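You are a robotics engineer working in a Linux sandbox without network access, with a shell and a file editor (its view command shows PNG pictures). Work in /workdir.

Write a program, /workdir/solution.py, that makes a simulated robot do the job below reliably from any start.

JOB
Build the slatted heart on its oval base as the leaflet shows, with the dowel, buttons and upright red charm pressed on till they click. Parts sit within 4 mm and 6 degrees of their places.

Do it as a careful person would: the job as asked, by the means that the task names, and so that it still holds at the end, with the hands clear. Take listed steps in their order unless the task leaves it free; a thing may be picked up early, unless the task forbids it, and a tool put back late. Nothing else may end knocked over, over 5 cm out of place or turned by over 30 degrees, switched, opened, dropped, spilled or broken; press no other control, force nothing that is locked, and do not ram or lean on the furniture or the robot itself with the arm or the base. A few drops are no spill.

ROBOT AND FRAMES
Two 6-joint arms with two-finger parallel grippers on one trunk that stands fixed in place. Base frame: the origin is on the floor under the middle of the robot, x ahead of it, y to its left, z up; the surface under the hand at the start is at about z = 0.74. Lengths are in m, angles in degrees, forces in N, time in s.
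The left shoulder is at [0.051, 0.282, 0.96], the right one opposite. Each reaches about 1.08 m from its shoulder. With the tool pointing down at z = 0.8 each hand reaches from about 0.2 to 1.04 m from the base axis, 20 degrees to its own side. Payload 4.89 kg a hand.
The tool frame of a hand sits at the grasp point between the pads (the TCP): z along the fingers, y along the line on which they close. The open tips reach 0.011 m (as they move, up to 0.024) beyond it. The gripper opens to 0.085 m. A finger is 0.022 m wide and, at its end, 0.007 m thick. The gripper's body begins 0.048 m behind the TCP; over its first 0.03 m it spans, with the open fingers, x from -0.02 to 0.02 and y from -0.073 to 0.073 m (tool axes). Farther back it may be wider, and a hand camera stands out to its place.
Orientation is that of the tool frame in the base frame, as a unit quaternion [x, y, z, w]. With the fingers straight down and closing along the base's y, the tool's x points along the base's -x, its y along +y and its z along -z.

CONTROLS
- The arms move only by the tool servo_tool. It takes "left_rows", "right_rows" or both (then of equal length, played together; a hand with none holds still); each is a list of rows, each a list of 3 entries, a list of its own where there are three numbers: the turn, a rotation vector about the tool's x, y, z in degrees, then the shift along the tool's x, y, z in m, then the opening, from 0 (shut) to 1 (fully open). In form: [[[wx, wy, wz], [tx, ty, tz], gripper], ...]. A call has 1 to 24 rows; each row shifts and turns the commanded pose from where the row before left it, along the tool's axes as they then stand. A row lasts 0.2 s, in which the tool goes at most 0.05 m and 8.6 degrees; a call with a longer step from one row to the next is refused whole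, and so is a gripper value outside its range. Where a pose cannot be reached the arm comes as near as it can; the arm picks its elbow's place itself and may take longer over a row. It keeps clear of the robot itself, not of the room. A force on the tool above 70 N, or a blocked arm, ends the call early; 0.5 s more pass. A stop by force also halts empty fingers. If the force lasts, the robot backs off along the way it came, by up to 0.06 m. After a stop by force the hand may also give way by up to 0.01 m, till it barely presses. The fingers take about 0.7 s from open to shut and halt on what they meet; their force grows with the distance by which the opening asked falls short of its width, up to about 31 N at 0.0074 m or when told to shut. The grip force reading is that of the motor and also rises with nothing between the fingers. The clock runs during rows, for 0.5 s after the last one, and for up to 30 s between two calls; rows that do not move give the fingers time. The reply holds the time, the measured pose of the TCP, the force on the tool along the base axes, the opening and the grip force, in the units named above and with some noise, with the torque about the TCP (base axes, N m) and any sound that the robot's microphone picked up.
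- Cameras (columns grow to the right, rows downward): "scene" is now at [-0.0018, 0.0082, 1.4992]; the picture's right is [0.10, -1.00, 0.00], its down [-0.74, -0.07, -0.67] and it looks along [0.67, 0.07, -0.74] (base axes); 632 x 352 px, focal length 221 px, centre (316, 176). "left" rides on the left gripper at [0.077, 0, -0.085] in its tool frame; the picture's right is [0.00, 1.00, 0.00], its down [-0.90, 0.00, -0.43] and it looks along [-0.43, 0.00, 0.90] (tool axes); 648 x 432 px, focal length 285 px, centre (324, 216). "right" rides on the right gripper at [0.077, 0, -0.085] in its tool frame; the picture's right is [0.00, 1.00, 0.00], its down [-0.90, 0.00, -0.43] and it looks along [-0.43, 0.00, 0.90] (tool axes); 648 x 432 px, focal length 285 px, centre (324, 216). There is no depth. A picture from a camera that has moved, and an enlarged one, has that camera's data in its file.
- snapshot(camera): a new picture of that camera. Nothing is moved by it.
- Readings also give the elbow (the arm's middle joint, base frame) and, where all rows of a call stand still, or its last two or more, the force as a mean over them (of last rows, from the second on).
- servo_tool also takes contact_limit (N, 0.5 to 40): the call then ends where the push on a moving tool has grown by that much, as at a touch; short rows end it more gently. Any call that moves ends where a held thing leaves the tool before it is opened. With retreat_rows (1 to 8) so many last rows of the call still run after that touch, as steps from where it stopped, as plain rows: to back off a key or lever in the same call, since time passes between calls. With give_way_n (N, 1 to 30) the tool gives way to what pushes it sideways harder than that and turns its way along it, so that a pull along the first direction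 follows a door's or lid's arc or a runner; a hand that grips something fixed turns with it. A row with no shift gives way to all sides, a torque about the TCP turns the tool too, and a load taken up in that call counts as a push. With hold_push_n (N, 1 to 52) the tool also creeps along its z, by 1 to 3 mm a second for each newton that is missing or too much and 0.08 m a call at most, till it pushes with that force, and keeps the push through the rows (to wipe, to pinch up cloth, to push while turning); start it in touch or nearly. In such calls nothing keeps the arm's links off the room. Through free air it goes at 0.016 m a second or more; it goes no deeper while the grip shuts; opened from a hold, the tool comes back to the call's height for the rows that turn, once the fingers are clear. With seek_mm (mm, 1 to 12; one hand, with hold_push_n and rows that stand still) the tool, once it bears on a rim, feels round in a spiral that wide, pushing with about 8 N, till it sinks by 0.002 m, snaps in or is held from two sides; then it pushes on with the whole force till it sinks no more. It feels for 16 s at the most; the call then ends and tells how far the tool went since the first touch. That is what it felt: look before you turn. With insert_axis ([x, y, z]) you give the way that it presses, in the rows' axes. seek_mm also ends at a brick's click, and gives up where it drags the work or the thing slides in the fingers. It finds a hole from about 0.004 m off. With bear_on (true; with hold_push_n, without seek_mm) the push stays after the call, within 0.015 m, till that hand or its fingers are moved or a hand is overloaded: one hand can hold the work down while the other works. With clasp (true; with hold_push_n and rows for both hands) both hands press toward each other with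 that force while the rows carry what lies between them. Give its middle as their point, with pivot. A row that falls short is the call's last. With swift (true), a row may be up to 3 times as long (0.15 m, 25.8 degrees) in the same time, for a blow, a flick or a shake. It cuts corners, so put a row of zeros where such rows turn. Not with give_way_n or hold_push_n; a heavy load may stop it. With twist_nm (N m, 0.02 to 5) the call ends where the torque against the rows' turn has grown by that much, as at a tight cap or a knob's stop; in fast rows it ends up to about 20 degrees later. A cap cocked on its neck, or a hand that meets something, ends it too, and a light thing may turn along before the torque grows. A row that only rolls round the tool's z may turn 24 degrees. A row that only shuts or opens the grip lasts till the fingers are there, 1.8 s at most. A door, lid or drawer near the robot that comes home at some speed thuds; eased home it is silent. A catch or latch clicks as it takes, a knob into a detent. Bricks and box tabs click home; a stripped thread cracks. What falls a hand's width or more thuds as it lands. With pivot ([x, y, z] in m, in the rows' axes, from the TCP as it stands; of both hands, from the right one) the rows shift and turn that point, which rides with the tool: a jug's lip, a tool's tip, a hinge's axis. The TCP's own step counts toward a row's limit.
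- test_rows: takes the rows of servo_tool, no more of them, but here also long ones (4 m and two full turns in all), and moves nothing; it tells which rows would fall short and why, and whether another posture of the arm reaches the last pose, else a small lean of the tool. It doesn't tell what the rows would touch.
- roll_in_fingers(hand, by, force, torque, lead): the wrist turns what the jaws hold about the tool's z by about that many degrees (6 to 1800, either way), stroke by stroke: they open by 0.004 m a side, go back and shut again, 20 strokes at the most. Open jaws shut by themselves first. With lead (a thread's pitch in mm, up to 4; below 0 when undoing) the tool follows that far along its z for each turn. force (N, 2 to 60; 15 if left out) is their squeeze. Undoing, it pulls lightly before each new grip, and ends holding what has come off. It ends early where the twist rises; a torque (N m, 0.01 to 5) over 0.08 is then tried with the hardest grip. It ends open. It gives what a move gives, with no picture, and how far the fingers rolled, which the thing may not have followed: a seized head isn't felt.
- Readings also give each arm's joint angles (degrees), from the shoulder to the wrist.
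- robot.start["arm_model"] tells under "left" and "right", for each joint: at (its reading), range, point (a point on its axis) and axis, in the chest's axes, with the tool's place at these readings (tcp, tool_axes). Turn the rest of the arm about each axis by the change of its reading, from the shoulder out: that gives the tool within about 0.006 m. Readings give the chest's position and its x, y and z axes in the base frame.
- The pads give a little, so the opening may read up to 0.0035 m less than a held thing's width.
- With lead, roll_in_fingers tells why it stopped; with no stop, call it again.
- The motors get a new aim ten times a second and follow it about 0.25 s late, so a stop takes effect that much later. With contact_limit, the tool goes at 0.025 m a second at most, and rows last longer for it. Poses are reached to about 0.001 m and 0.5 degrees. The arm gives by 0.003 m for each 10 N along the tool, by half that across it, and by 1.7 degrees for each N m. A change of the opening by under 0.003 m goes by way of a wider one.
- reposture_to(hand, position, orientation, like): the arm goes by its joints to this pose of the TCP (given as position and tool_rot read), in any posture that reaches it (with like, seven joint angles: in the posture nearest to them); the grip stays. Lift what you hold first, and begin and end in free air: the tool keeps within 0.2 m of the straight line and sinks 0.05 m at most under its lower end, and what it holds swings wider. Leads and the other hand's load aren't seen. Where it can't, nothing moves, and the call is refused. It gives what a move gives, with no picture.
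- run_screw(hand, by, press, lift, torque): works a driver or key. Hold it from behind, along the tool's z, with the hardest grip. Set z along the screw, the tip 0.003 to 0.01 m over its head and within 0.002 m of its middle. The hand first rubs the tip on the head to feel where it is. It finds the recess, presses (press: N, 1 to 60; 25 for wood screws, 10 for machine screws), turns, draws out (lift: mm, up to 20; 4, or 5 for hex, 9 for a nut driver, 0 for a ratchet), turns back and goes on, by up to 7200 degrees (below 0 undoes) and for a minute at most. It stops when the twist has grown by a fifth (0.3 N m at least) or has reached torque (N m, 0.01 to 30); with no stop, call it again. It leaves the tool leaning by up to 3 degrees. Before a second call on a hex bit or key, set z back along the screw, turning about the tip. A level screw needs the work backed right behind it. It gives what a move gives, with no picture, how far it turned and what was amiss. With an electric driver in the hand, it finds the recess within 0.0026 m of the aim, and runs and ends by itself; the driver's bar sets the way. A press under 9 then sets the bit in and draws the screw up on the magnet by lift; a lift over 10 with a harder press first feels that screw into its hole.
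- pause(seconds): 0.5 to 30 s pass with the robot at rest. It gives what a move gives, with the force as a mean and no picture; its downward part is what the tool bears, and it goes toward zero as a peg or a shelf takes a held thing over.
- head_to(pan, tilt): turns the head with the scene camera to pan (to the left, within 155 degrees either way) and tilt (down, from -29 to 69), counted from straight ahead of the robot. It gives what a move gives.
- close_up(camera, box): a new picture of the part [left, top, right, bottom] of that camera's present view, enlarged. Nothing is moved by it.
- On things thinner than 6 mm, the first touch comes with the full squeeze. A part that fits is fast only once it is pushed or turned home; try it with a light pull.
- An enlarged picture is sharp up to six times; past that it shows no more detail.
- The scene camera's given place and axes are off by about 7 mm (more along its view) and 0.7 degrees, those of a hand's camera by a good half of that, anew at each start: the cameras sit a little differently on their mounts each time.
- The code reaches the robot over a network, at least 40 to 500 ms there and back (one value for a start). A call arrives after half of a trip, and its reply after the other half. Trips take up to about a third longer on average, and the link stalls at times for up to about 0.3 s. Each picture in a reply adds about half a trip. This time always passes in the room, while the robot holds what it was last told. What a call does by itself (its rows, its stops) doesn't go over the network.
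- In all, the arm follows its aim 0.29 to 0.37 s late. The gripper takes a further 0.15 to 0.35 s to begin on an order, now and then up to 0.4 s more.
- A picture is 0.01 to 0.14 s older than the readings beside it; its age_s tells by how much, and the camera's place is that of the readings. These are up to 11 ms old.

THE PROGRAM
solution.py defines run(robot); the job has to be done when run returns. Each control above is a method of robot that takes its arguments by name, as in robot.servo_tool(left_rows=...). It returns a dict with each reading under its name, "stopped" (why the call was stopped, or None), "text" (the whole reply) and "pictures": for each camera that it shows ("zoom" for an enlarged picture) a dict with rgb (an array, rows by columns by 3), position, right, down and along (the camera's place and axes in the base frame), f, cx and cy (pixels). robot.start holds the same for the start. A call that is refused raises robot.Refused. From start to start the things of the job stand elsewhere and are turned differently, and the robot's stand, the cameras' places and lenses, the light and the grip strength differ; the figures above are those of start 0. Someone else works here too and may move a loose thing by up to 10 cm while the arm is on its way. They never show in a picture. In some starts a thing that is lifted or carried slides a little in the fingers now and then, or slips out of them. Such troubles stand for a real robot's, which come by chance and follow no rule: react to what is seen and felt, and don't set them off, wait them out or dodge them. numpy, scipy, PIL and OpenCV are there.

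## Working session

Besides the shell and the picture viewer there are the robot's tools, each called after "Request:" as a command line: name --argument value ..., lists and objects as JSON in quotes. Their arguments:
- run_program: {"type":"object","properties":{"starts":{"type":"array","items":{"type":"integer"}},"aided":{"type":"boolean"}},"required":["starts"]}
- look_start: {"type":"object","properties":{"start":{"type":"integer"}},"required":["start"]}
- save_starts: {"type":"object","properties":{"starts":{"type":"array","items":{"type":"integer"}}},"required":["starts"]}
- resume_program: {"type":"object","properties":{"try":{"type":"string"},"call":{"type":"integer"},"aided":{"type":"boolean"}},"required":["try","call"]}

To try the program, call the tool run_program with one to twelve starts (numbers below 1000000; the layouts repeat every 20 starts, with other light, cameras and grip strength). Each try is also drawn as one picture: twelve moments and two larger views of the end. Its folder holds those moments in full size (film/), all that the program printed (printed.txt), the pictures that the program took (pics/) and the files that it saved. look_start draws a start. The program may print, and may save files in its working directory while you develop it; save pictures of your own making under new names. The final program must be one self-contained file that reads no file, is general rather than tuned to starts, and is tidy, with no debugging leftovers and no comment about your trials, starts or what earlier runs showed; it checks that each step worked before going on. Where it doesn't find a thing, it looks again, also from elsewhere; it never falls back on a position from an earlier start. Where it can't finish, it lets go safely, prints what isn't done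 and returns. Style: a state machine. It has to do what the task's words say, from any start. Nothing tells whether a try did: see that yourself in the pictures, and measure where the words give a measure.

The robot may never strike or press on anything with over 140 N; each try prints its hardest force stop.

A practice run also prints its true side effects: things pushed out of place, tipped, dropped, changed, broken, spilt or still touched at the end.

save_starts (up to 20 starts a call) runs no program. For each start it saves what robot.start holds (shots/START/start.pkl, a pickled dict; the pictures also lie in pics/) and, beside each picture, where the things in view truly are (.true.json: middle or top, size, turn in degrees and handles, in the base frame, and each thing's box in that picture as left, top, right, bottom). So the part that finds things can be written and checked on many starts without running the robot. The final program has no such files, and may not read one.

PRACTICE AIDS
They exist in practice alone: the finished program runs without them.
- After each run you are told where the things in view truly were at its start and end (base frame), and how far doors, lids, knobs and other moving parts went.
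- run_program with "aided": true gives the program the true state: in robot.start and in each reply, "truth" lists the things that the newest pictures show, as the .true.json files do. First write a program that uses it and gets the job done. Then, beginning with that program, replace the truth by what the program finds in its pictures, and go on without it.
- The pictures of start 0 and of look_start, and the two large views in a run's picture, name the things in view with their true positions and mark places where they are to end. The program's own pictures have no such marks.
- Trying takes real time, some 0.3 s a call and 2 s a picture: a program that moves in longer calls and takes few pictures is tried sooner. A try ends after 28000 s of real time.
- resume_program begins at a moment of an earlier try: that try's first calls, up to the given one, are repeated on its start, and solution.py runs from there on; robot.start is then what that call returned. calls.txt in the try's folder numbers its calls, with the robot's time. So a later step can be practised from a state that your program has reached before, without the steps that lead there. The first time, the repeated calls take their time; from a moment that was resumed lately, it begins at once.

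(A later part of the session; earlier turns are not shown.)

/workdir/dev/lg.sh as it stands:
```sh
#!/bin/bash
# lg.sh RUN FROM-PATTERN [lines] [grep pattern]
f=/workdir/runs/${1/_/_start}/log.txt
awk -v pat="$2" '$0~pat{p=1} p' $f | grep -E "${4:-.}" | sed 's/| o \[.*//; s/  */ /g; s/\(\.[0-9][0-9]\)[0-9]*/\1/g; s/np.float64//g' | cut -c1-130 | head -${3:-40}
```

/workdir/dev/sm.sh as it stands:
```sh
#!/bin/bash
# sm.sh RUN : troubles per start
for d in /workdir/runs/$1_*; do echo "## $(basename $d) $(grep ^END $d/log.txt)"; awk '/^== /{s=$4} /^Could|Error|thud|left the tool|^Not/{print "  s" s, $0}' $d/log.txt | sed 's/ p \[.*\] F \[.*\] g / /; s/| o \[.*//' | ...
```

Request:
run_program --starts '[1,2,3,4,7,10,13,14,15,17,18,19]'

```text
start 1: the program ran to its end; ended at 1486 s after 741 calls; force stops 0; side effects: none; picture: runs/043_start1/film.png
truly, at the start (base frame, m): oval base middle [0.539, -0.024, 0.749], turned 157.0 degrees; large bead middle [0.396, -0.379, 0.757], turned 121.0 degrees; large bead middle [0.71, -0.335, 0.752], turned 114.0 degrees; large bead middle [0.568, -0.332, 0.757], turned 120.0 degrees; batten frame middle [0.322, -0.074, 0.756], turned -91.0 degrees; white slat middle [0.509, 0.293, 0.756], turned -91.0 degrees; blue slat middle [0.374, 0.295, 0.756], turned -91.0 degrees; purple slat middle [0.434, 0.294, 0.76], turned -91.0 degrees; black slat middle [0.303, 0.297, 0.756], turned -91.0 degrees; square dowel middle [0.55, -0.39, 0.844], turned -90.0 degrees; wooden button middle [0.413, -0.242, 0.752], turned 144.0 degrees; wooden button middle [0.572, -0.172, 0.752], turned -135.0 degrees; wooden button middle [0.431, -0.466, 0.747], turned 135.0 degrees; wooden button middle [0.444, -0.378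, 0.752], turned 28.0 degrees; wooden button middle [0.399, -0.302, 0.752], turned 10.0 degrees; wooden button middle [0.647, -0.302, 0.747], turned 68.0 degrees
truly, at the end (base frame, m): oval base middle [0.537, -0.005, 0.749], turned 90.0 degrees; large bead middle [0.537, -0.005, 0.777], turned 82.0 degrees; large bead middle [0.538, -0.005, 0.8], turned 127.0 degrees; large bead middle [0.537, -0.005, 0.823], turned -151.0 degrees; batten frame middle [0.53, -0.005, 0.953], turned -90.0 degrees; white slat middle [0.527, -0.004, 0.873], turned -90.0 degrees; blue slat middle [0.525, -0.004, 0.926], turned -90.0 degrees; purple slat middle [0.52, -0.004, 0.965], turned -90.0 degrees; black slat middle [0.523, -0.004, 1.016], turned -90.0 degrees; square dowel middle [0.537, -0.005, 0.844], turned 0.0 degrees; wooden button middle [0.563, -0.183, 0.753], turned 149.0 degrees; wooden button middle [0.515, -0.032, 0.965], turned 89.0 degrees; wooden button middle [0.514, -0.032, 1.009], turned 90.0 degrees; wooden button middle [0.515, 0.022, 0.926], turned 91.0 degrees; wooden button middle [0.516, 0.022, 0.892], turned 87.0 degrees; wooden button middle [0.516, -0.032, 0.926], turned -91.0 degrees
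Not done: button, charm.
END step 16 calls 741 t 1485.5

start 2: the program ran to its end; ended at 1603 s after 862 calls; force stops 0; side effects: none; picture: runs/043_start2/film.png
truly, at the start (base frame, m): oval base middle [0.35, 0.04, 0.749], turned -114.0 degrees; large bead middle [0.529, -0.273, 0.757], turned -139.0 degrees; large bead middle [0.245, -0.251, 0.752], turned -105.0 degrees; large bead middle [0.441, -0.198, 0.757], turned -83.0 degrees; batten frame middle [0.568, 0.017, 0.756], turned 1.0 degrees; white slat middle [0.513, 0.317, 0.756], turned -93.0 degrees; blue slat middle [0.378, 0.322, 0.756], turned -93.0 degrees; purple slat middle [0.438, 0.32, 0.76], turned -93.0 degrees; black slat middle [0.308, 0.326, 0.756], turned -93.0 degrees; square dowel middle [0.55, -0.39, 0.844], turned -90.0 degrees; wooden button middle [0.55, -0.421, 0.752], turned 138.0 degrees; wooden button middle [0.64, -0.383, 0.747], turned -10.0 degrees; wooden button middle [0.539, -0.111, 0.747], turned -94.0 degrees; red heart charm middle [0.546, -0.213, 0.751], turned 33.0 degrees; slat tray middle [0.413, 0.321, 0.748], turned -93.0 degrees; heart leaflet middle [0.778, 0.053, 0.873], turned -102.0 degrees
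truly, at the end (base frame, m): oval base middle [0.537, 0.061, 0.749], turned -92.0 degrees; large bead middle [0.537, 0.061, 0.8], turned -136.0 degrees; large bead middle [0.537, 0.061, 0.823], turned -166.0 degrees; large bead middle [0.538, 0.06, 0.777], turned -87.0 degrees; batten frame middle [0.53, 0.061, 0.953], turned -92.0 degrees; white slat middle [0.527, 0.061, 0.873], turned -92.0 degrees; blue slat middle [0.525, 0.062, 0.926], turned -92.0 degrees; purple slat middle [0.52, 0.062, 0.965], turned -92.0 degrees; black slat middle [0.523, 0.062, 1.016], turned -92.0 degrees; square dowel middle [0.537, 0.061, 0.844], turned 178.0 degrees; wooden button middle [0.552, -0.416, 0.752], turned 138.0 degrees; wooden button middle [0.506, -0.141, 0.747], turned 71.0 degrees; wooden button middle [0.513, 0.035, 1.009], turned 87.0 degrees; wooden button middle [0.515, 0.035, 0.926], turned -93.0 degrees; wooden button middle [0.514, 0.089, 1.009], turned -91.0 degrees; red heart charm middle [0.547, -0.209, 0.751], turned 33.0 degrees
Not done: button, button, charm.
END step 15 calls 862 t 1603.3

start 3: the program ran to its end; ended at 1396 s after 667 calls; force stops 0; side effects: none; picture: runs/043_start3/film.png
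truly, at the start (base frame, m): oval base middle [0.811, 0.024, 0.749], turned 171.0 degrees; large bead middle [1.027, -0.421, 0.752], turned -35.0 degrees; large bead middle [0.594, -0.315, 0.752], turned 67.0 degrees; large bead middle [0.729, -0.227, 0.757], turned -54.0 degrees; batten frame middle [0.84, -0.17, 0.761], turned -90.0 degrees; white slat middle [0.88, 0.362, 0.756], turned -98.0 degrees; blue slat middle [0.746, 0.38, 0.756], turned -98.0 degrees; purple slat middle [0.778, 0.161, 0.747], turned 8.0 degrees; black slat middle [0.676, 0.389, 0.756], turned -98.0 degrees; square dowel middle [0.9, -0.34, 0.844], turned -90.0 degrees; wooden button middle [0.691, -0.286, 0.752], turned 127.0 degrees; wooden button middle [0.825, -0.333, 0.752], turned -23.0 degrees; wooden button middle [0.683, 0.055, 0.747], turned -21.0 degrees; wooden button middle [0.865, -0.262, 0.752], turned -155.0 degrees; wooden button middle [0.656, -0.333, 0.752], turned 137.0 degrees; wooden button middle [0.778, -0.357, 0.752], turned 77.0 degrees
truly, at the end (base frame, m): oval base middle [0.647, 0.02, 0.749], turned 90.0 degrees; large bead middle [0.647, 0.021, 0.823], turned 55.0 degrees; large bead middle [0.646, 0.02, 0.8], turned 143.0 degrees; large bead middle [0.647, 0.02, 0.777], turned -41.0 degrees; batten frame middle [0.639, 0.021, 0.953], turned -90.0 degrees; white slat middle [0.636, 0.02, 0.873], turned -90.0 degrees; blue slat middle [0.634, 0.021, 0.926], turned -90.0 degrees; purple slat middle [0.629, 0.02, 0.965], turned -90.0 degrees; black slat middle [0.632, 0.021, 1.016], turned -90.0 degrees; square dowel middle [0.646, 0.02, 0.844], turned -90.0 degrees; wooden button middle [0.624, 0.048, 0.965], turned 89.0 degrees; wooden button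 middle [0.624, -0.006, 0.926], turned -94.0 degrees; wooden button middle [0.625, -0.006, 0.892], turned 93.0 degrees; wooden button middle [0.626, 0.048, 0.892], turned 90.0 degrees; wooden button middle [0.622, -0.006, 1.009], turned 88.0 degrees; wooden button middle [0.625, 0.048, 0.926], turned 95.0 degrees
END step 18 calls 667 t 1396.2

start 4: the program ran to its end; ended at 1426 s after 742 calls; force stops 0; side effects: none; picture: runs/043_start4/film.png
truly, at the start (base frame, m): oval base middle [0.846, 0.048, 0.749], turned -87.0 degrees; large bead middle [0.911, -0.081, 0.752], turned -31.0 degrees; large bead middle [0.702, -0.43, 0.752], turned 64.0 degrees; large bead middle [1.056, -0.256, 0.752], turned -119.0 degrees; batten frame middle [0.679, -0.02, 0.756], turned -104.0 degrees; white slat middle [0.886, 0.347, 0.756], turned -103.0 degrees; blue slat middle [0.754, 0.377, 0.756], turned -103.0 degrees; purple slat middle [0.813, 0.363, 0.76], turned -103.0 degrees; black slat middle [0.685, 0.392, 0.756], turned -103.0 degrees; square dowel middle [0.9, -0.34, 0.844], turned -90.0 degrees; wooden button middle [0.956, -0.013, 0.747], turned 111.0 degrees; wooden button middle [0.734, -0.327, 0.752], turned 178.0 degrees; wooden button middle [0.603, -0.244, 0.747], turned -117.0 degrees; wooden button middle [0.644, -0.36, 0.752], turned 66.0 degrees; wooden button middle [0.691, 0.096, 0.747], turned 23.0 degrees; wooden button middle [0.763, -0.12, 0.752], turned 177.0 degrees
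truly, at the end (base frame, m): oval base middle [0.667, 0.011, 0.749], turned -89.0 degrees; large bead middle [0.666, 0.01, 0.8], turned -25.0 degrees; large bead middle [0.667, 0.011, 0.777], turned -126.0 degrees; large bead middle [0.667, 0.01, 0.823], turned -48.0 degrees; batten frame middle [0.659, 0.011, 0.953], turned -90.0 degrees; white slat middle [0.656, 0.011, 0.873], turned -90.0 degrees; blue slat middle [0.655, 0.011, 0.926], turned -90.0 degrees; purple slat middle [0.65, 0.011, 0.965], turned -90.0 degrees; black slat middle [0.652, 0.011, 1.016], turned -90.0 degrees; square dowel middle [0.667, 0.011, 0.844], turned 0.0 degrees; wooden button middle [0.645, -0.016, 0.926], turned -89.0 degrees; wooden button middle [0.643, -0.016, 1.009], turned 60.0 degrees; wooden button middle [0.643, 0.038, 1.01], turned -90.0 degrees; wooden button middle [0.642, -0.371, 0.753], turned 45.0 degrees; wooden button middle [0.645, 0.038, 0.927], turned 90.0 degrees; wooden button middle [0.646, 0.038, 0.893], turned -90.0 degrees
Not done: button, charm.
END step 16 calls 742 t 1426.2

start 7: the program ran to its end; ended at 1284 s after 707 calls; force stops 0; side effects: none; picture: runs/043_start7/film.png
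truly, at the start (base frame, m): oval base middle [0.797, 0.008, 0.749], turned -176.0 degrees; large bead middle [0.674, -0.273, 0.757], turned -79.0 degrees; large bead middle [0.822, -0.4, 0.752], turned -173.0 degrees; large bead middle [0.55, 0.013, 0.752], turned -62.0 degrees; batten frame middle [0.712, -0.157, 0.761], turned 83.0 degrees; white slat middle [0.799, 0.335, 0.756], turned -94.0 degrees; blue slat middle [0.664, 0.345, 0.756], turned -94.0 degrees; purple slat middle [0.725, 0.34, 0.76], turned -94.0 degrees; black slat middle [0.594, 0.35, 0.756], turned -94.0 degrees; square dowel middle [0.8, -0.34, 0.844], turned -90.0 degrees; wooden button middle [0.598, 0.061, 0.747], turned -158.0 degrees; wooden button middle [0.701, -0.485, 0.747], turned -125.0 degrees; wooden button middle [0.718, -0.4, 0.747], turned 162.0 degrees; wooden button middle [0.662, 0.037, 0.747], turned 153.0 degrees; wooden button middle [0.664, -0.008, 0.747], turned 0.0 degrees; wooden button middle [0.649, -0.231, 0.752], turned 27.0 degrees
truly, at the end (base frame, m): oval base middle [0.594, 0.1, 0.749], turned -89.0 degrees; large bead middle [0.593, 0.1, 0.8], turned -61.0 degrees; large bead middle [0.594, 0.101, 0.823], turned 9.0 degrees; large bead middle [0.594, 0.1, 0.777], turned -46.0 degrees; batten frame middle [0.586, 0.1, 0.953], turned -89.0 degrees; white slat middle [0.583, 0.1, 0.873], turned -89.0 degrees; blue slat middle [0.581, 0.1, 0.926], turned -89.0 degrees; purple slat middle [0.576, 0.1, 0.965], turned -89.0 degrees; black slat middle [0.579, 0.1, 1.016], turned -89.0 degrees; square dowel middle [0.594, 0.1, 0.844], turned 91.0 degrees; wooden button middle [0.571, 0.127, 0.926], turned -88.0 degrees; wooden button middle [0.571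, 0.072, 0.965], turned -88.0 degrees; wooden button middle [0.573, 0.073, 0.892], turned -88.0 degrees; wooden button middle [0.57, 0.072, 1.009], turned -90.0 degrees; wooden button middle [0.572, 0.127, 0.892], turned 93.0 degrees; wooden button middle [0.57, 0.126, 0.965], turned -122.0 degrees
END step 18 calls 707 t 1284.1

start 10: the program ran to its end; ended at 1407 s after 755 calls; force stops 0; side effects: none; picture: runs/043_start10/film.png
truly, at the start (base frame, m): oval base middle [0.528, 0.156, 0.749], turned -72.0 degrees; large bead middle [0.62, 0.004, 0.752], turned -16.0 degrees; large bead middle [0.55, -0.206, 0.757], turned 167.0 degrees; large bead middle [0.391, 0.14, 0.752], turned 126.0 degrees; batten frame middle [0.277, 0.171, 0.756], turned 173.0 degrees; white slat middle [0.548, 0.422, 0.756], turned -91.0 degrees; blue slat middle [0.413, 0.424, 0.756], turned -91.0 degrees; purple slat middle [0.473, 0.423, 0.76], turned -91.0 degrees; black slat middle [0.342, 0.425, 0.756], turned -91.0 degrees; square dowel middle [0.55, -0.29, 0.844], turned -90.0 degrees; wooden button middle [0.46, -0.194, 0.752], turned -94.0 degrees; wooden button middle [0.427, -0.389, 0.747], turned 92.0 degrees; wooden button middle [0.462, -0.299, 0.752], turned 162.0 degrees; wooden button middle [0.416, -0.316, 0.752], turned -9.0 degrees; wooden button middle [0.243, -0.262, 0.747], turned -22.0 degrees; wooden button middle [0.289, -0.312, 0.752], turned -128.0 degrees
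truly, at the end (base frame, m): oval base middle [0.553, 0.164, 0.749], turned -91.0 degrees; large bead middle [0.552, 0.163, 0.8], turned -18.0 degrees; large bead middle [0.553, 0.164, 0.777], turned 160.0 degrees; large bead middle [0.553, 0.164, 0.823], turned 110.0 degrees; batten frame middle [0.545, 0.164, 0.953], turned -91.0 degrees; white slat middle [0.541, 0.165, 0.873], turned -91.0 degrees; blue slat middle [0.54, 0.164, 0.926], turned -91.0 degrees; purple slat middle [0.535, 0.164, 0.965], turned -91.0 degrees; black slat middle [0.538, 0.165, 1.016], turned -91.0 degrees; square dowel middle [0.552, 0.164, 0.844], turned 89.0 degrees; wooden button middle [0.528, 0.138, 1.009], turned -92.0 degrees; wooden button middle [0.529, 0.138, 0.965], turned 88.0 degrees; wooden button middle [0.53, 0.192, 0.965], turned 89.0 degrees; wooden button middle [0.532, 0.191, 0.892], turned 88.0 degrees; wooden button middle [0.531, 0.192, 0.926], turned -94.0 degrees; wooden button middle [0.287, -0.309, 0.752], turned -124.0 degrees
Not done: button, charm.
END step 16 calls 755 t 1407.2

start 13: the program ran to its end; ended at 1095 s after 534 calls; force stops 2, the hardest at 435 N; side effects: none; picture: runs/043_start13/film.png
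truly, at the start (base frame, m): oval base middle [0.518, 0.002, 0.749], turned -95.0 degrees; large bead middle [0.555, -0.318, 0.757], turned -19.0 degrees; large bead middle [0.503, -0.525, 0.752], turned 141.0 degrees; large bead middle [0.357, -0.037, 0.752], turned -127.0 degrees; batten frame middle [0.49, -0.22, 0.761], turned -90.0 degrees; white slat middle [0.519, 0.324, 0.756], turned -91.0 degrees; blue slat middle [0.331, 0.09, 0.743], turned -146.0 degrees; purple slat middle [0.445, 0.326, 0.76], turned -91.0 degrees; black slat middle [0.314, 0.329, 0.756], turned -91.0 degrees; square dowel middle [0.55, -0.39, 0.844], turned -90.0 degrees; wooden button middle [0.57, -0.117, 0.747], turned 17.0 degrees; wooden button middle [0.241, -0.262, 0.747], turned -172.0 degrees; wooden button middle [0.407, -0.03, 0.747], turned 21.0 degrees; wooden button middle [0.431, -0.143, 0.747], turned 34.0 degrees; wooden button middle [0.267, -0.003, 0.747], turned 51.0 degrees; red heart charm middle [0.246, -0.208, 0.746], turned -76.0 degrees
truly, at the end (base frame, m): oval base middle [0.772, 0.109, 0.749], turned -96.0 degrees; large bead middle [0.726, -0.041, 0.755], turned -64.0 degrees; large bead middle [0.773, -0.021, 0.754], turned -68.0 degrees; large bead middle [0.749, -0.032, 0.754], turned -66.0 degrees; batten frame middle [0.745, 0.033, 0.788], turned 153.0 degrees; white slat middle [0.711, -0.108, 0.743], turned -58.0 degrees; blue slat middle [0.331, 0.09, 0.743], turned -146.0 degrees; purple slat middle [0.445, 0.326, 0.76], turned -91.0 degrees; black slat middle [0.314, 0.329, 0.756], turned -91.0 degrees; square dowel middle [0.729, -0.04, 0.754], turned -68.0 degrees; wooden button middle [0.57, -0.117, 0.747], turned 17.0 degrees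; wooden button middle [0.241, -0.262, 0.747], turned -172.0 degrees; wooden button middle [0.354, -0.142, 0.747], turned 164.0 degrees; wooden button middle [0.443, -0.258, 0.753], turned -73.0 degrees; wooden button middle [0.25, -0.35, 0.747], turned 110.0 degrees; wooden button middle [0.431, -0.143, 0.747], turned 34.0 degrees
Not done: white slat, blue slat, purple slat, black slat, button, button, button, button, button, button, button, button, charm.
END step 5 calls 534 t 1094.8

start 14: the program ran to its end; ended at 1559 s after 732 calls; force stops 0; side effects: sh white on the floor; picture: runs/043_start14/film.png
truly, at the start (base frame, m): oval base middle [0.58, 0.004, 0.749], turned 27.0 degrees; large bead middle [0.345, -0.157, 0.752], turned 102.0 degrees; large bead middle [0.776, -0.299, 0.752], turned -103.0 degrees; large bead middle [0.391, -0.473, 0.752], turned -73.0 degrees; batten frame middle [0.59, -0.22, 0.761], turned -90.0 degrees; white slat middle [0.627, 0.295, 0.756], turned -98.0 degrees; blue slat middle [0.493, 0.315, 0.756], turned -98.0 degrees; purple slat middle [0.553, 0.306, 0.76], turned -98.0 degrees; black slat middle [0.424, 0.325, 0.756], turned -98.0 degrees; square dowel middle [0.65, -0.39, 0.844], turned -90.0 degrees; wooden button middle [0.35, -0.266, 0.747], turned -66.0 degrees; wooden button middle [0.448, -0.252, 0.752], turned -147.0 degrees; wooden button middle [0.546, -0.328, 0.752], turned -30.0 degrees; wooden button middle [0.395, 0.041, 0.747], turned 84.0 degrees; wooden button middle [0.592, -0.122, 0.747], turned -36.0 degrees; wooden button middle [0.407, -0.108, 0.747], turned -171.0 degrees
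truly, at the end (base frame, m): oval base middle [0.547, 0.048, 0.749], turned 90.0 degrees; large bead middle [0.547, 0.047, 0.823], turned 42.0 degrees; large bead middle [0.546, 0.048, 0.777], turned -90.0 degrees; large bead middle [0.546, 0.047, 0.8], turned 134.0 degrees; batten frame middle [0.539, 0.047, 0.953], turned -90.0 degrees; white slat middle [0.376, -0.04, 0.003], turned -166.0 degrees; blue slat middle [0.535, 0.047, 0.926], turned -90.0 degrees; purple slat middle [0.53, 0.047, 0.965], turned -90.0 degrees; black slat middle [0.533, 0.047, 1.016], turned -90.0 degrees; square dowel middle [0.547, 0.048, 0.844], turned -180.0 degrees; wooden button middle [0.525, 0.02, 0.926], turned -90.0 degrees; wooden button middle [0.524, 0.074, 0.966], turned -90.0 degrees; wooden button middle [0.525, 0.074, 0.927], turned 128.0 degrees; wooden button middle [0.525, 0.075, 0.893], turned -89.0 degrees; wooden button middle [0.523, 0.074, 1.01], turned 89.0 degrees; wooden button middle [0.526, 0.021, 0.892], turned 89.0 degrees
END step 18 calls 732 t 1558.7

start 15: the program ran to its end; ended at 1374 s after 695 calls; force stops 0; side effects: none; picture: runs/043_start15/film.png
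truly, at the start (base frame, m): oval base middle [0.543, 0.013, 0.749], turned -86.0 degrees; large bead middle [0.39, -0.349, 0.757], turned -168.0 degrees; large bead middle [0.398, -0.42, 0.752], turned 156.0 degrees; large bead middle [0.278, -0.065, 0.752], turned -144.0 degrees; batten frame middle [0.492, -0.216, 0.761], turned -27.0 degrees; white slat middle [0.545, 0.38, 0.756], turned -91.0 degrees; blue slat middle [0.297, 0.116, 0.743], turned -84.0 degrees; purple slat middle [0.47, 0.381, 0.76], turned -91.0 degrees; black slat middle [0.339, 0.383, 0.756], turned -91.0 degrees; square dowel middle [0.55, -0.34, 0.844], turned -90.0 degrees; wooden button middle [0.371, 0.127, 0.747], turned -33.0 degrees; wooden button middle [0.44, -0.013, 0.747], turned -81.0 degrees; wooden button middle [0.608, -0.142, 0.747], turned 55.0 degrees; wooden button middle [0.253, -0.262, 0.747], turned 24.0 degrees; wooden button middle [0.417, -0.08, 0.747], turned 131.0 degrees; wooden button middle [0.392, 0.056, 0.747], turned 116.0 degrees
truly, at the end (base frame, m): oval base middle [0.553, 0.107, 0.749], turned -91.0 degrees; large bead middle [0.553, 0.107, 0.8], turned 45.0 degrees; large bead middle [0.553, 0.106, 0.823], turned -3.0 degrees; large bead middle [0.553, 0.106, 0.777], turned -130.0 degrees; batten frame middle [0.545, 0.107, 0.953], turned -90.0 degrees; white slat middle [0.542, 0.107, 0.873], turned -90.0 degrees; blue slat middle [0.541, 0.108, 0.926], turned -90.0 degrees; purple slat middle [0.536, 0.106, 0.965], turned -90.0 degrees; black slat middle [0.539, 0.106, 1.016], turned -90.0 degrees; square dowel middle [0.553, 0.107, 0.844], turned 90.0 degrees; wooden button middle [0.529, 0.134, 1.009], turned -108.0 degrees; wooden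 button middle [0.53, 0.134, 0.965], turned 91.0 degrees; wooden button middle [0.532, 0.08, 0.892], turned -91.0 degrees; wooden button middle [0.531, 0.134, 0.926], turned 90.0 degrees; wooden button middle [0.53, 0.08, 0.965], turned -88.0 degrees; wooden button middle [0.529, 0.08, 1.009], turned 85.0 degrees
END step 18 calls 695 t 1373.5

start 17: the program ran to its end; ended at 1158 s after 672 calls; force stops 0; side effects: none; picture: runs/043_start17/film.png
truly, at the start (base frame, m): oval base middle [0.615, -0.116, 0.749], turned 174.0 degrees; large bead middle [0.368, -0.219, 0.752], turned -129.0 degrees; large bead middle [0.572, -0.227, 0.752], turned 124.0 degrees; large bead middle [0.378, -0.299, 0.757], turned 47.0 degrees; batten frame middle [0.54, -0.32, 0.761], turned -90.0 degrees; white slat middle [0.573, 0.126, 0.756], turned -89.0 degrees; blue slat middle [0.438, 0.125, 0.756], turned -89.0 degrees; purple slat middle [0.498, 0.125, 0.76], turned -89.0 degrees; black slat middle [0.367, 0.124, 0.756], turned -89.0 degrees; square dowel middle [0.6, -0.49, 0.844], turned -90.0 degrees; wooden button middle [0.688, -0.418, 0.747], turned 45.0 degrees; wooden button middle [0.481, -0.469, 0.752], turned -40.0 degrees; wooden button middle [0.464, -0.146, 0.747], turned 46.0 degrees; wooden button middle [0.295, -0.083, 0.747], turned 5.0 degrees; wooden button middle [0.478, -0.105, 0.747], turned -84.0 degrees; wooden button middle [0.419, -0.22, 0.747], turned 124.0 degrees
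truly, at the end (base frame, m): oval base middle [0.557, -0.13, 0.749], turned 89.0 degrees; large bead middle [0.558, -0.13, 0.823], turned -124.0 degrees; large bead middle [0.557, -0.13, 0.777], turned -76.0 degrees; large bead middle [0.557, -0.129, 0.8], turned 32.0 degrees; batten frame middle [0.55, -0.13, 0.953], turned -91.0 degrees; white slat middle [0.546, -0.129, 0.873], turned -91.0 degrees; blue slat middle [0.545, -0.13, 0.926], turned -91.0 degrees; purple slat middle [0.541, -0.129, 0.965], turned -91.0 degrees; black slat middle [0.544, -0.13, 1.016], turned -91.0 degrees; square dowel middle [0.557, -0.13, 0.844], turned 0.0 degrees; wooden button middle [0.536, -0.102, 0.893], turned -91.0 degrees; wooden button middle [0.535, -0.156, 0.927], turned -93.0 degrees; wooden button middle [0.535, -0.156, 0.966], turned 89.0 degrees; wooden button middle [0.535, -0.156, 0.893], turned -91.0 degrees; wooden button middle [0.536, -0.102, 0.966], turned 89.0 degrees; wooden button middle [0.534, -0.157, 1.01], turned 89.0 degrees
END step 18 calls 672 t 1158.3

start 18: the program ran to its end; ended at 649 s after 339 calls; force stops 0; side effects: sh blue is still touched; picture: runs/043_start18/film.png
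truly, at the start (base frame, m): oval base middle [0.574, -0.023, 0.749], turned 177.0 degrees; large bead middle [0.633, -0.5, 0.752], turned -87.0 degrees; large bead middle [0.336, -0.149, 0.752], turned 172.0 degrees; large bead middle [0.731, -0.381, 0.752], turned 97.0 degrees; batten frame middle [0.484, -0.261, 0.761], turned 99.0 degrees; white slat middle [0.584, 0.269, 0.756], turned -79.0 degrees; blue slat middle [0.451, 0.244, 0.756], turned -79.0 degrees; purple slat middle [0.511, 0.255, 0.76], turned -79.0 degrees; black slat middle [0.382, 0.231, 0.756], turned -79.0 degrees; square dowel middle [0.6, -0.44, 0.844], turned -90.0 degrees; wooden button middle [0.432, -0.028, 0.747], turned -96.0 degrees; wooden button middle [0.425, -0.065, 0.747], turned -162.0 degrees; wooden button middle [0.438, -0.45, 0.752], turned 159.0 degrees; wooden button middle [0.619, -0.156, 0.747], turned -23.0 degrees; wooden button middle [0.629, -0.275, 0.752], turned -116.0 degrees; red heart charm middle [0.604, -0.369, 0.751], turned -127.0 degrees
truly, at the end (base frame, m): oval base middle [0.572, 0.006, 0.749], turned 89.0 degrees; large bead middle [0.572, 0.005, 0.823], turned 82.0 degrees; large bead middle [0.572, 0.005, 0.777], turned -165.0 degrees; large bead middle [0.572, 0.005, 0.8], turned 111.0 degrees; batten frame middle [0.565, 0.005, 0.953], turned -92.0 degrees; white slat middle [0.56, 0.005, 0.874], turned -92.0 degrees; blue slat middle [0.421, 0.401, 1.173], turned 0.0 degrees; purple slat middle [0.511, 0.255, 0.76], turned -79.0 degrees; black slat middle [0.382, 0.231, 0.756], turned -79.0 degrees; square dowel middle [0.572, 0.006, 0.844], turned -2.0 degrees; wooden button middle [0.356, -0.017, 0.747], turned 153.0 degrees; wooden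 button middle [0.432, -0.028, 0.747], turned -96.0 degrees; wooden button middle [0.425, -0.065, 0.747], turned -162.0 degrees; wooden button middle [0.437, -0.45, 0.752], turned 159.0 degrees; wooden button middle [0.296, -0.293, 0.747], turned 129.0 degrees; wooden button middle [0.619, -0.156, 0.747], turned -23.0 degrees
Not done: blue slat, purple slat, black slat, button, button, button, button, button, button, button, button, charm; the white slat of step 6 does not
END step 6 calls 339 t 648.8

start 19: the program ran to its end; ended at 538 s after 273 calls; force stops 1, the hardest at 515 N; side effects: sh post is still touched; sh frame is still touched; picture: runs/043_start19/film.png
truly, at the start (base frame, m): oval base middle [0.549, -0.034, 0.749], turned -75.0 degrees; large bead middle [0.575, -0.377, 0.757], turned -45.0 degrees; large bead middle [0.422, -0.44, 0.757], turned -21.0 degrees; large bead middle [0.309, -0.139, 0.752], turned 71.0 degrees; batten frame middle [0.489, -0.27, 0.761], turned 104.0 degrees; white slat middle [0.575, 0.257, 0.756], turned -101.0 degrees; blue slat middle [0.442, 0.283, 0.756], turned -101.0 degrees; purple slat middle [0.502, 0.272, 0.76], turned -101.0 degrees; black slat middle [0.374, 0.297, 0.756], turned -101.0 degrees; square dowel middle [0.6, -0.44, 0.844], turned -90.0 degrees; wooden button middle [0.681, -0.25, 0.747], turned -62.0 degrees; wooden button middle [0.655, -0.334, 0.747], turned 172.0 degrees; wooden button middle [0.646, -0.196, 0.747], turned 91.0 degrees; wooden button middle [0.762, -0.452, 0.747], turned 14.0 degrees; wooden button middle [0.43, -0.03, 0.747], turned 41.0 degrees; wooden button middle [0.425, -0.174, 0.747], turned 88.0 degrees
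truly, at the end (base frame, m): oval base middle [0.797, 0.11, 0.8], turned -91.0 degrees; large bead middle [0.69, 0.079, 0.795], turned -132.0 degrees; batten frame middle [0.629, -0.049, 1.004], turned -64.0 degrees; white slat middle [0.659, 0.047, 0.743], turned -21.0 degrees; blue slat middle [0.442, 0.283, 0.756], turned -101.0 degrees; purple slat middle [0.502, 0.272, 0.76], turned -101.0 degrees; black slat middle [0.374, 0.297, 0.756], turned -101.0 degrees; square dowel middle [0.677, 0.071, 0.81], turned 123.0 degrees; wooden button middle [0.681, -0.25, 0.747], turned -62.0 degrees; wooden button middle [0.655, -0.334, 0.747], turned 172.0 degrees; wooden button middle [0.646, -0.196, 0.747], turned 91.0 degrees; wooden button middle [0.762, -0.452, 0.747], turned 14.0 degrees; wooden button middle [0.602, -0.223, 0.752], turned -19.0 degrees; wooden button middle [0.307, -0.092, 0.747], turned 144.0 degrees; wooden button middle [0.425, -0.174, 0.747], turned 88.0 degrees; wooden button middle [0.606, -0.254, 0.752], turned -92.0 degrees
Not done: blue slat, purple slat, black slat, button, button, button, button, button, button, button, button, charm.
END step 6 calls 273 t 538.0
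```

```bash
cd /workdir; dev/sm.sh 043 7 | cut -c1-150; dev/lg.sh 043_19 '== mount step 5' 22;  dev/lg.sh 043_13 '== mount step 5' 16
```

```text
## 043_start1 END step 16 calls 741 t 1485.5
      1   s5    #306 t620.3 l n24 0.0848 thud   
      1   s5 Could not see that the part sits: the white slat has fallen off.
      1   s6 Could not put the part in its place: reposture_to was refused: it found no way there; nothing moved.
      1   s6    #388 t767.9 l n2 0.0174  STOP row 1 (  the held thing left the tool; the commanded pose is now the 
      1   s6 Could not pick the next part up: the blue slat is not where it was.
      1   s12 Could not put the part in its place: the button cannot be mounted as it is held.
      7   s16 Could not lay a part so that it can be gripped for mounting: the button cannot be moved.
## 043_start10 END step 16 calls 755 t 1407.2
      1   s16 Could not pick the next part up: the button cannot be gripped like that where it lies.
      1   s16 Not done: button, charm.
## 043_start13 END step 5 calls 534 t 1094.8
      1   s5 Could not see that the part sits: stopped in row 1 (left hand): the arm was blocked (forearm on the other arm); the commanded pose is n
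      1   s5 Could not decide what comes next: the white slat is not where it was.
      1   s5    #257 t450.7 r n1 0.0825 thud   
      6   s5 Could not decide what comes next: the white slat is not where it was.
      1   s5 Could not pick the next part up: the stand cannot be seen.
      1   s5 Could not lay a part so that it can be gripped for mounting: the white slat is not where it was.
      1   s5 Could not lay a part so that it can be gripped for mounting: the white slat cannot be moved.
## 043_start14 END step 18 calls 732 t 1558.7
      1   s5    #287 t610.9 l n0 0.0851 thud   
      2   s14 Could not pick the next part up: the button is not where it was.
## 043_start15 END step 18 calls 695 t 1373.5
      1   s3 Could not pick the next part up: the bead is not where it was.
## 043_start17 END step 18 calls 672 t 1158.3
      1   s6    #303 t517.4 l n3 0.0177  STOP row 2 (  the held thing left the tool; the commanded pose is now the 
      1   s6 Could not pick the next part up: the blue slat is not where it was.
## 043_start18 END step 6 calls 339 t 648.8
      1   s6 Could not put the part in its place: reposture_to was refused: it found no way there; nothing moved.
     12   s6 Could not get straight after a setback: there is no place to lay the blue slat.
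      1   s6 Could not get clear: there is no place to lay the blue slat.
      1   s6 Not done: blue slat, purple slat, black slat, button, button, button, button, button, button, button, button, charm; the white slat of 
## 043_start19 END step 6 calls 273 t 538.0
      1   s1 Could not put the part in its place: the base with its dowel is not where it was.
      1   s5    #268 t455.4 l n1 0.0828 thud   
     13   s6 Could not pick the next part up: the left arm finds no free way.
      1   s6 Could not get clear: the left arm finds no free way.
      1   s6    #273 t538.0 r n16 0.0816  STOP row 4 (  the held thing left the tool; the commanded pose is now the 
      1   s6 Could not get clear: stopped in row 4 (right hand): the held thing left the tool; the commanded pose is now the measured one.
      1   s6 Not done: blue slat, purple slat, black slat, button, button, button, button, button, button, button, button, charm.
## 043_start2 END step 15 calls 862 t 1603.3
      1   s1 Could not make room and set the stand where both arms can work on it: the frame is not where it was.
      1   s4 Could not pick the next part up: the frame is not where it was.
      1   s14 Could not decide what comes next: the button is not where it was.
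      3   s15 Could not lay a part so that it can be gripped for mounting: the button is not where it was.
      6   s15 Could not pick the next part up: the button is not where it was.
      1   s15 Not done: button, button, charm.
## 043_start3 END step 18 calls 667 t 1396.2
## 043_start4 END step 16 calls 742 t 1426.2
      6   s16 Could not lay a part so that it can be gripped for mounting: the button is not where it was.
      1   s16 Not done: button, charm.
## 043_start7 END step 18 calls 707 t 1284.1
      1   s1 Could not make room and set the stand where both arms can work on it: the frame is not where it was.
== mount step 5 #242 t409.1 cpu26
 fit46 #246 measure_hold s0.90 d [-0.14 -0.36 0.01 0.04 0.19 0.06] at [500.3 -7.1 875.8]
 fit47 #247 measure_host s0.87 d [ 0.2 -0.49 0.78 -0.54 -0.61 -0.04] at [573.3 -8.2 953.5]
 fit48 #248 measure_host s0.88 d [ 0.03 0.08 -0. -0. 0. 0. ] at [573.3 -8.3 953.6]
 #254 t430.8 l n12 p [529.9 -11.1 874.3] F [0.0, 0.0, 0.4] g 0.06 
 SHORT 257 row 1 (row 1: the arm would meet the robot's body; short by 0.00 m and 0.0 degrees) [52.7, 39.0, 0.0, 104.2, 52.6, -152
== push step 5 #257 t434.6 cpu27
 #261 t441.5 l n8 p [522.6 -3.4 893.3] F [-0.1, 0.6, 0.4] g 0.00 
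 #266 t451.0 l n1 p [485.6 -39.6 793.6] F [-0.8, -37.0, 263.0] g 0.06 STOP row 1 ( the force on the tool passed its limit at 515 N
== check step 5 #266 t451.0 cpu27
 fit49 #267 misfit s0.41 d [ 1.85 2.06 -0.53 -0. 0. -0.54] at [555.3 -9.6 895.4]
misfit None
 #268 t455.4 l n1 p [721.6 2.5 775.7] F [14.8, 12.3, 34.0] g 0.08 thud 
== choose step 6 #268 t455.4 cpu150
== fetch step 6 #268 t455.4 cpu151
Could not pick the next part up: the left arm finds no free way.
== recover step 6 #269 t486.9 cpu163
== choose step 6 #269 t486.9 cpu163
== fetch step 6 #269 t486.9 cpu164
Could not pick the next part up: the left arm finds no free way.
== recover step 6 #269 t486.9 cpu177
== choose step 6 #269 t486.9 cpu177
== mount step 5 #227 t385.7 cpu22
 fit32 #232 measure_hold s0.82 d [-0.47 -0.4 -0. 0.07 0.16 0.17] at [486.4 34.9 874.4]
 fit33 #232 measure_hold s0.82 d [-0.64 -0.5 -0.65 0.05 0.88 0.14] at [485.8 35. 874.3]
 fit34 #233 measure_host s0.85 d [-0.72 -0.73 -1.04 -0.31 0.43 0.2 ] at [563.7 32.6 953.3]
 fit35 #234 measure_host s0.91 d [ 0.04 0.12 -0. -0. -0. -0. ] at [563.7 32.6 953.4]
 #240 t410.7 l n15 p [522.4 30.3 874.8] F [0.0, 0.1, 0.2] g 0.06 
 SHORT 243 row 2 (row 2: the arm would meet the robot's body; short by 0.00 m and 0.0 degrees) [51.5, 35.6, 0.0, 111.0, 55.0, -152
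== push step 5 #243 t414.3 cpu22
 gap 0.0 -> 0.0
 #247 t422.0 l n9 p [512.7 37.2 892.4] F [-0.1, -0.7, 0.0] g 0.0 
 #252 t431.7 l n1 p [479.6 21.7 791.2] F [140.4, -90.3, 190.6] g 0.06 STOP row 1 ( the force on the tool passed its limit at 435 N
== check step 5 #252 t431.7 cpu22
 fit36 #253 misfit s0.20 d [-0.14 1.48 -1.13 -0.01 -0.05 0.18] at [546.5 33. 894.6]
misfit None
 #254 t436.5 l n1 p [655.9 13.5 772. ] F [4.3, -4.2, 4.7] g 0.04 STOP row 1 ( the force on the tool passed its limit at 248 N (the
 SHORT 255 row 1 (row 1: the arm would meet the other arm; short by 0.03 m and 7.0 degrees) [38.0, 90.5, 0.1, 2.7, -69.2, -146.7, 
```

```bash
cd /workdir; grep -h SHORT runs/043_start{19,13,1,18,14}/log.txt runs/042*/log.txt | cut -c1-250 | head -20; sed -n 252,269p runs/043_start19/calls.txt | tr '\n' ';'; echo; dev/lg.sh 043_14 '== mount step 5' 18;  dev/lg.sh 043_18 '== mount step 5' 28; dev/lg.sh 043_1 '== mount step 5' 14
```

```text
   SHORT 257 row 1 (row 1: the arm would meet the robot's body; short by 0.005 m and 0.0 degrees) [52.7, 39.0, 0.0, 104.2, 52.6, -152.8, 90.5] [22.1, 43.0, 0.0, 56.2, 66.4, 77.1, 19.5]
   SHORT 243 row 2 (row 2: the arm would meet the robot's body; short by 0.004 m and 0.0 degrees) [51.5, 35.6, 0.0, 111.0, 55.0, -152.4, 91.7] [24.9, 44.5, 0.0, 53.7, 66.2, 74.7, 22.4]
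   SHORT 255 row 1 (row 1: the arm would meet the other arm; short by 0.036 m and 7.0 degrees) [38.0, 90.5, 0.1, 2.7, -69.2, -146.7, 122.8] [26.4, 44.3, 0.0, 47.1, 65.0, 76.0, 23.6]
   SHORT 259 row 3 (row 3: the arm would meet the robot's body; short by 0.01 m and 0.0 degrees) [50.4, 11.7, 0.0, 126.0, 51.5, -152.0, 88.1] [30.6, 49.7, 0.0, 33.4, 61.7, 77.8, 28.8]
252 426.5 s servo_tool;253 427.7 s servo_tool;254 430.8 s servo_tool;255 432.6 s servo_tool;256 433.7 s servo_tool;257 434.6 s servo_tool;258 436.2 s servo_tool;259 437.9 s servo_tool;260 439.2 s servo_tool;261 441.5 s servo_tool;262 443.2 s servo_tool;263 445.0 s servo_tool;264 446.7 s servo_tool;265 448.4 s servo_tool;266 451.0 s servo_tool;267 452.6 s close_up;268 455.4 s servo_tool;269 486.9 s servo_tool;
== mount step 5 #256 t542.4 cpu23
 fit42 #261 measure_hold s0.52 d [ 1.33 1.79 -0.01 0.01 0.09 0.03] at [482.1 47.8 876.1]
 fit43 #261 measure_hold s0.84 d [-2.68 -0.37 -5.88 0.03 -0.1 0.03] at [475. 48. 873.9]
 fit44 #262 measure_host s0.86 d [-0.17 -0.67 -0.22 -0.24 0.07 0.3 ] at [556. 47.7 953.3]
 fit45 #263 measure_host s0.91 d [ 0.04 0.08 0. -0. -0. 0. ] at [556. 47.7 953.4]
 #266 t566.8 l n8 p [514.9 44.6 873.7] F [-1.6, 1.6, 0.0] g 0.06 
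== push step 5 #269 t571.6 cpu25
 gap 0.0 -> 0.06
 #273 t580.7 l n9 p [506.1 46.1 893.5] F [-0.8, -0.8, -0.3] g 0.06 
== check step 5 #284 t602.5 cpu25
 fit46 #285 misfit s0.18 d [ 1.54 2.65 1.7 -0. 0.01 2.49] at [536. 46. 895.8]
misfit None
 #287 t610.9 l n0 p [ 195.8 -72.9 1058.6] F [0.0, 0.0, -1.4] g 0.08 thud 
== choose step 6 #310 t666.3 cpu32
== fetch step 6 #310 t666.3 cpu33
 fit47 #314 locate s1.00 d [-2.93 0.22 -0. 0. 0. -2.24] at [493.2 314.9 753. ]
 #321 t691.9 l n11 p [499.7 359.5 772.4] F [-0.7, 0.4, 0.3] g 0.03 
 gap 17.7 -> 0.02
== mount step 5 #235 t432.8 cpu23
 fit33 #239 measure_hold s0.88 d [-0.14 -0.19 -0.01 0.09 0.05 0.12] at [495.1 9.1 875.5]
 fit34 #240 measure_host s0.81 d [ 1.48 -0.11 -0.4 0.35 -0.21 -0.04] at [568.6 3.9 953.9]
 fit35 #241 measure_host s0.84 d [-0.01 -0.01 -0. -0. 0. 0. ] at [568.6 3.9 953.9]
 #243 t450.2 l n13 p [523.2 8.6 874.3] F [-0.7, 0.7, -1.4] g 0.06 STOP row 12 
 #244 t464.3 l n3 p [538.8 11.5 877.9] F [-1.3, 0.2, 0.5] g 0.06 STOP row 3 ( it sank and bears again, or is held from two sides; 
== push step 5 #247 t468.5 cpu24
 gap 0.0 -> 0.00
 #252 t477.8 l n9 p [519.9 1.4 893.3] F [0.0, -0.4, 0.0] g 0.00 
== check step 5 #261 t494.8 cpu24
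 fit36 #262 misfit s0.81 d [-3.34 2.41 -6.22 0.15 -0.13 -1.2 ] at [557.1 7.5 895.8]
misfit [4.1 1.2]
== push step 5 #262 t494.8 cpu24
 gap 0.0 -> 0.0
 #268 t506.1 l n9 p [519.2 2.1 892.4] F [0.5, -1.9, 0.3] g 0.0 
== check step 5 #281 t530.5 cpu24
 fit37 #282 misfit s0.82 d [-3.33 2.35 -6.17 0.14 -0.11 -1.2 ] at [557. 7.5 895.8]
misfit [4.1 1.2]
== push step 5 #282 t530.5 cpu24
 gap 0.0 -> 0.00
 #289 t543.0 l n9 p [519.3 1. 892.9] F [-0.1, -0.1, 1.0] g 0.00 
== check step 5 #303 t569.3 cpu24
 fit38 #304 misfit s0.80 d [-3.51 2.28 -6.04 0.07 -0.04 -1.13] at [556.9 7.7 895.7]
misfit [4.2 1.1]
== choose step 6 #304 t569.3 cpu25
== fetch step 6 #304 t569.3 cpu26
 fit39 #312 locate s0.70 d [-0.78 13.66 -0. -0. -0. -0.37] at [572.4 6.2 740. ]
 #316 t600.6 r n9 p [584.6 4.3 954.6] F [0.9, 0.1, -0.1] g 0.08 
== mount step 5 #277 t562.2 cpu71
 fit49 #282 measure_hold s0.87 d [ 0.26 -0.37 0. 0.02 0.02 0.03] at [470.5 -6.3 874.5]
 fit50 #283 measure_host s0.73 d [ 0.29 -0.34 0.06 -0.54 0.48 0.03] at [545.2 -5.1 953.7]
 fit51 #284 measure_host s0.76 d [-0. 0.14 -0. -0. -0. 0. ] at [545.2 -5.1 953.8]
 #289 t586.4 l n15 p [502. -6.2 875.2] F [0.3, -0.6, -0.8] g 0.06 STOP row 15 
== push step 5 #292 t590.8 cpu72
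 gap 0.0 -> 0.06
 #297 t600.2 l n9 p [495.5 -6.9 895.2] F [-0.1, 0.6, 0.0] g 0.06 
== check step 5 #304 t613.2 cpu72
 fit52 #305 misfit s0.17 d [ 0.58 2.61 -0.05 0. -0. 3.01] at [526.8 -6.1 896.2]
misfit None
 #306 t620.3 l n24 p [ 184. -136. 1116.5] F [0.3, -0.1, -0.2] g 0.08 thud 
Could not see that the part sits: the white slat has fallen off.
== recover step 5 #310 t627.3 cpu73
```

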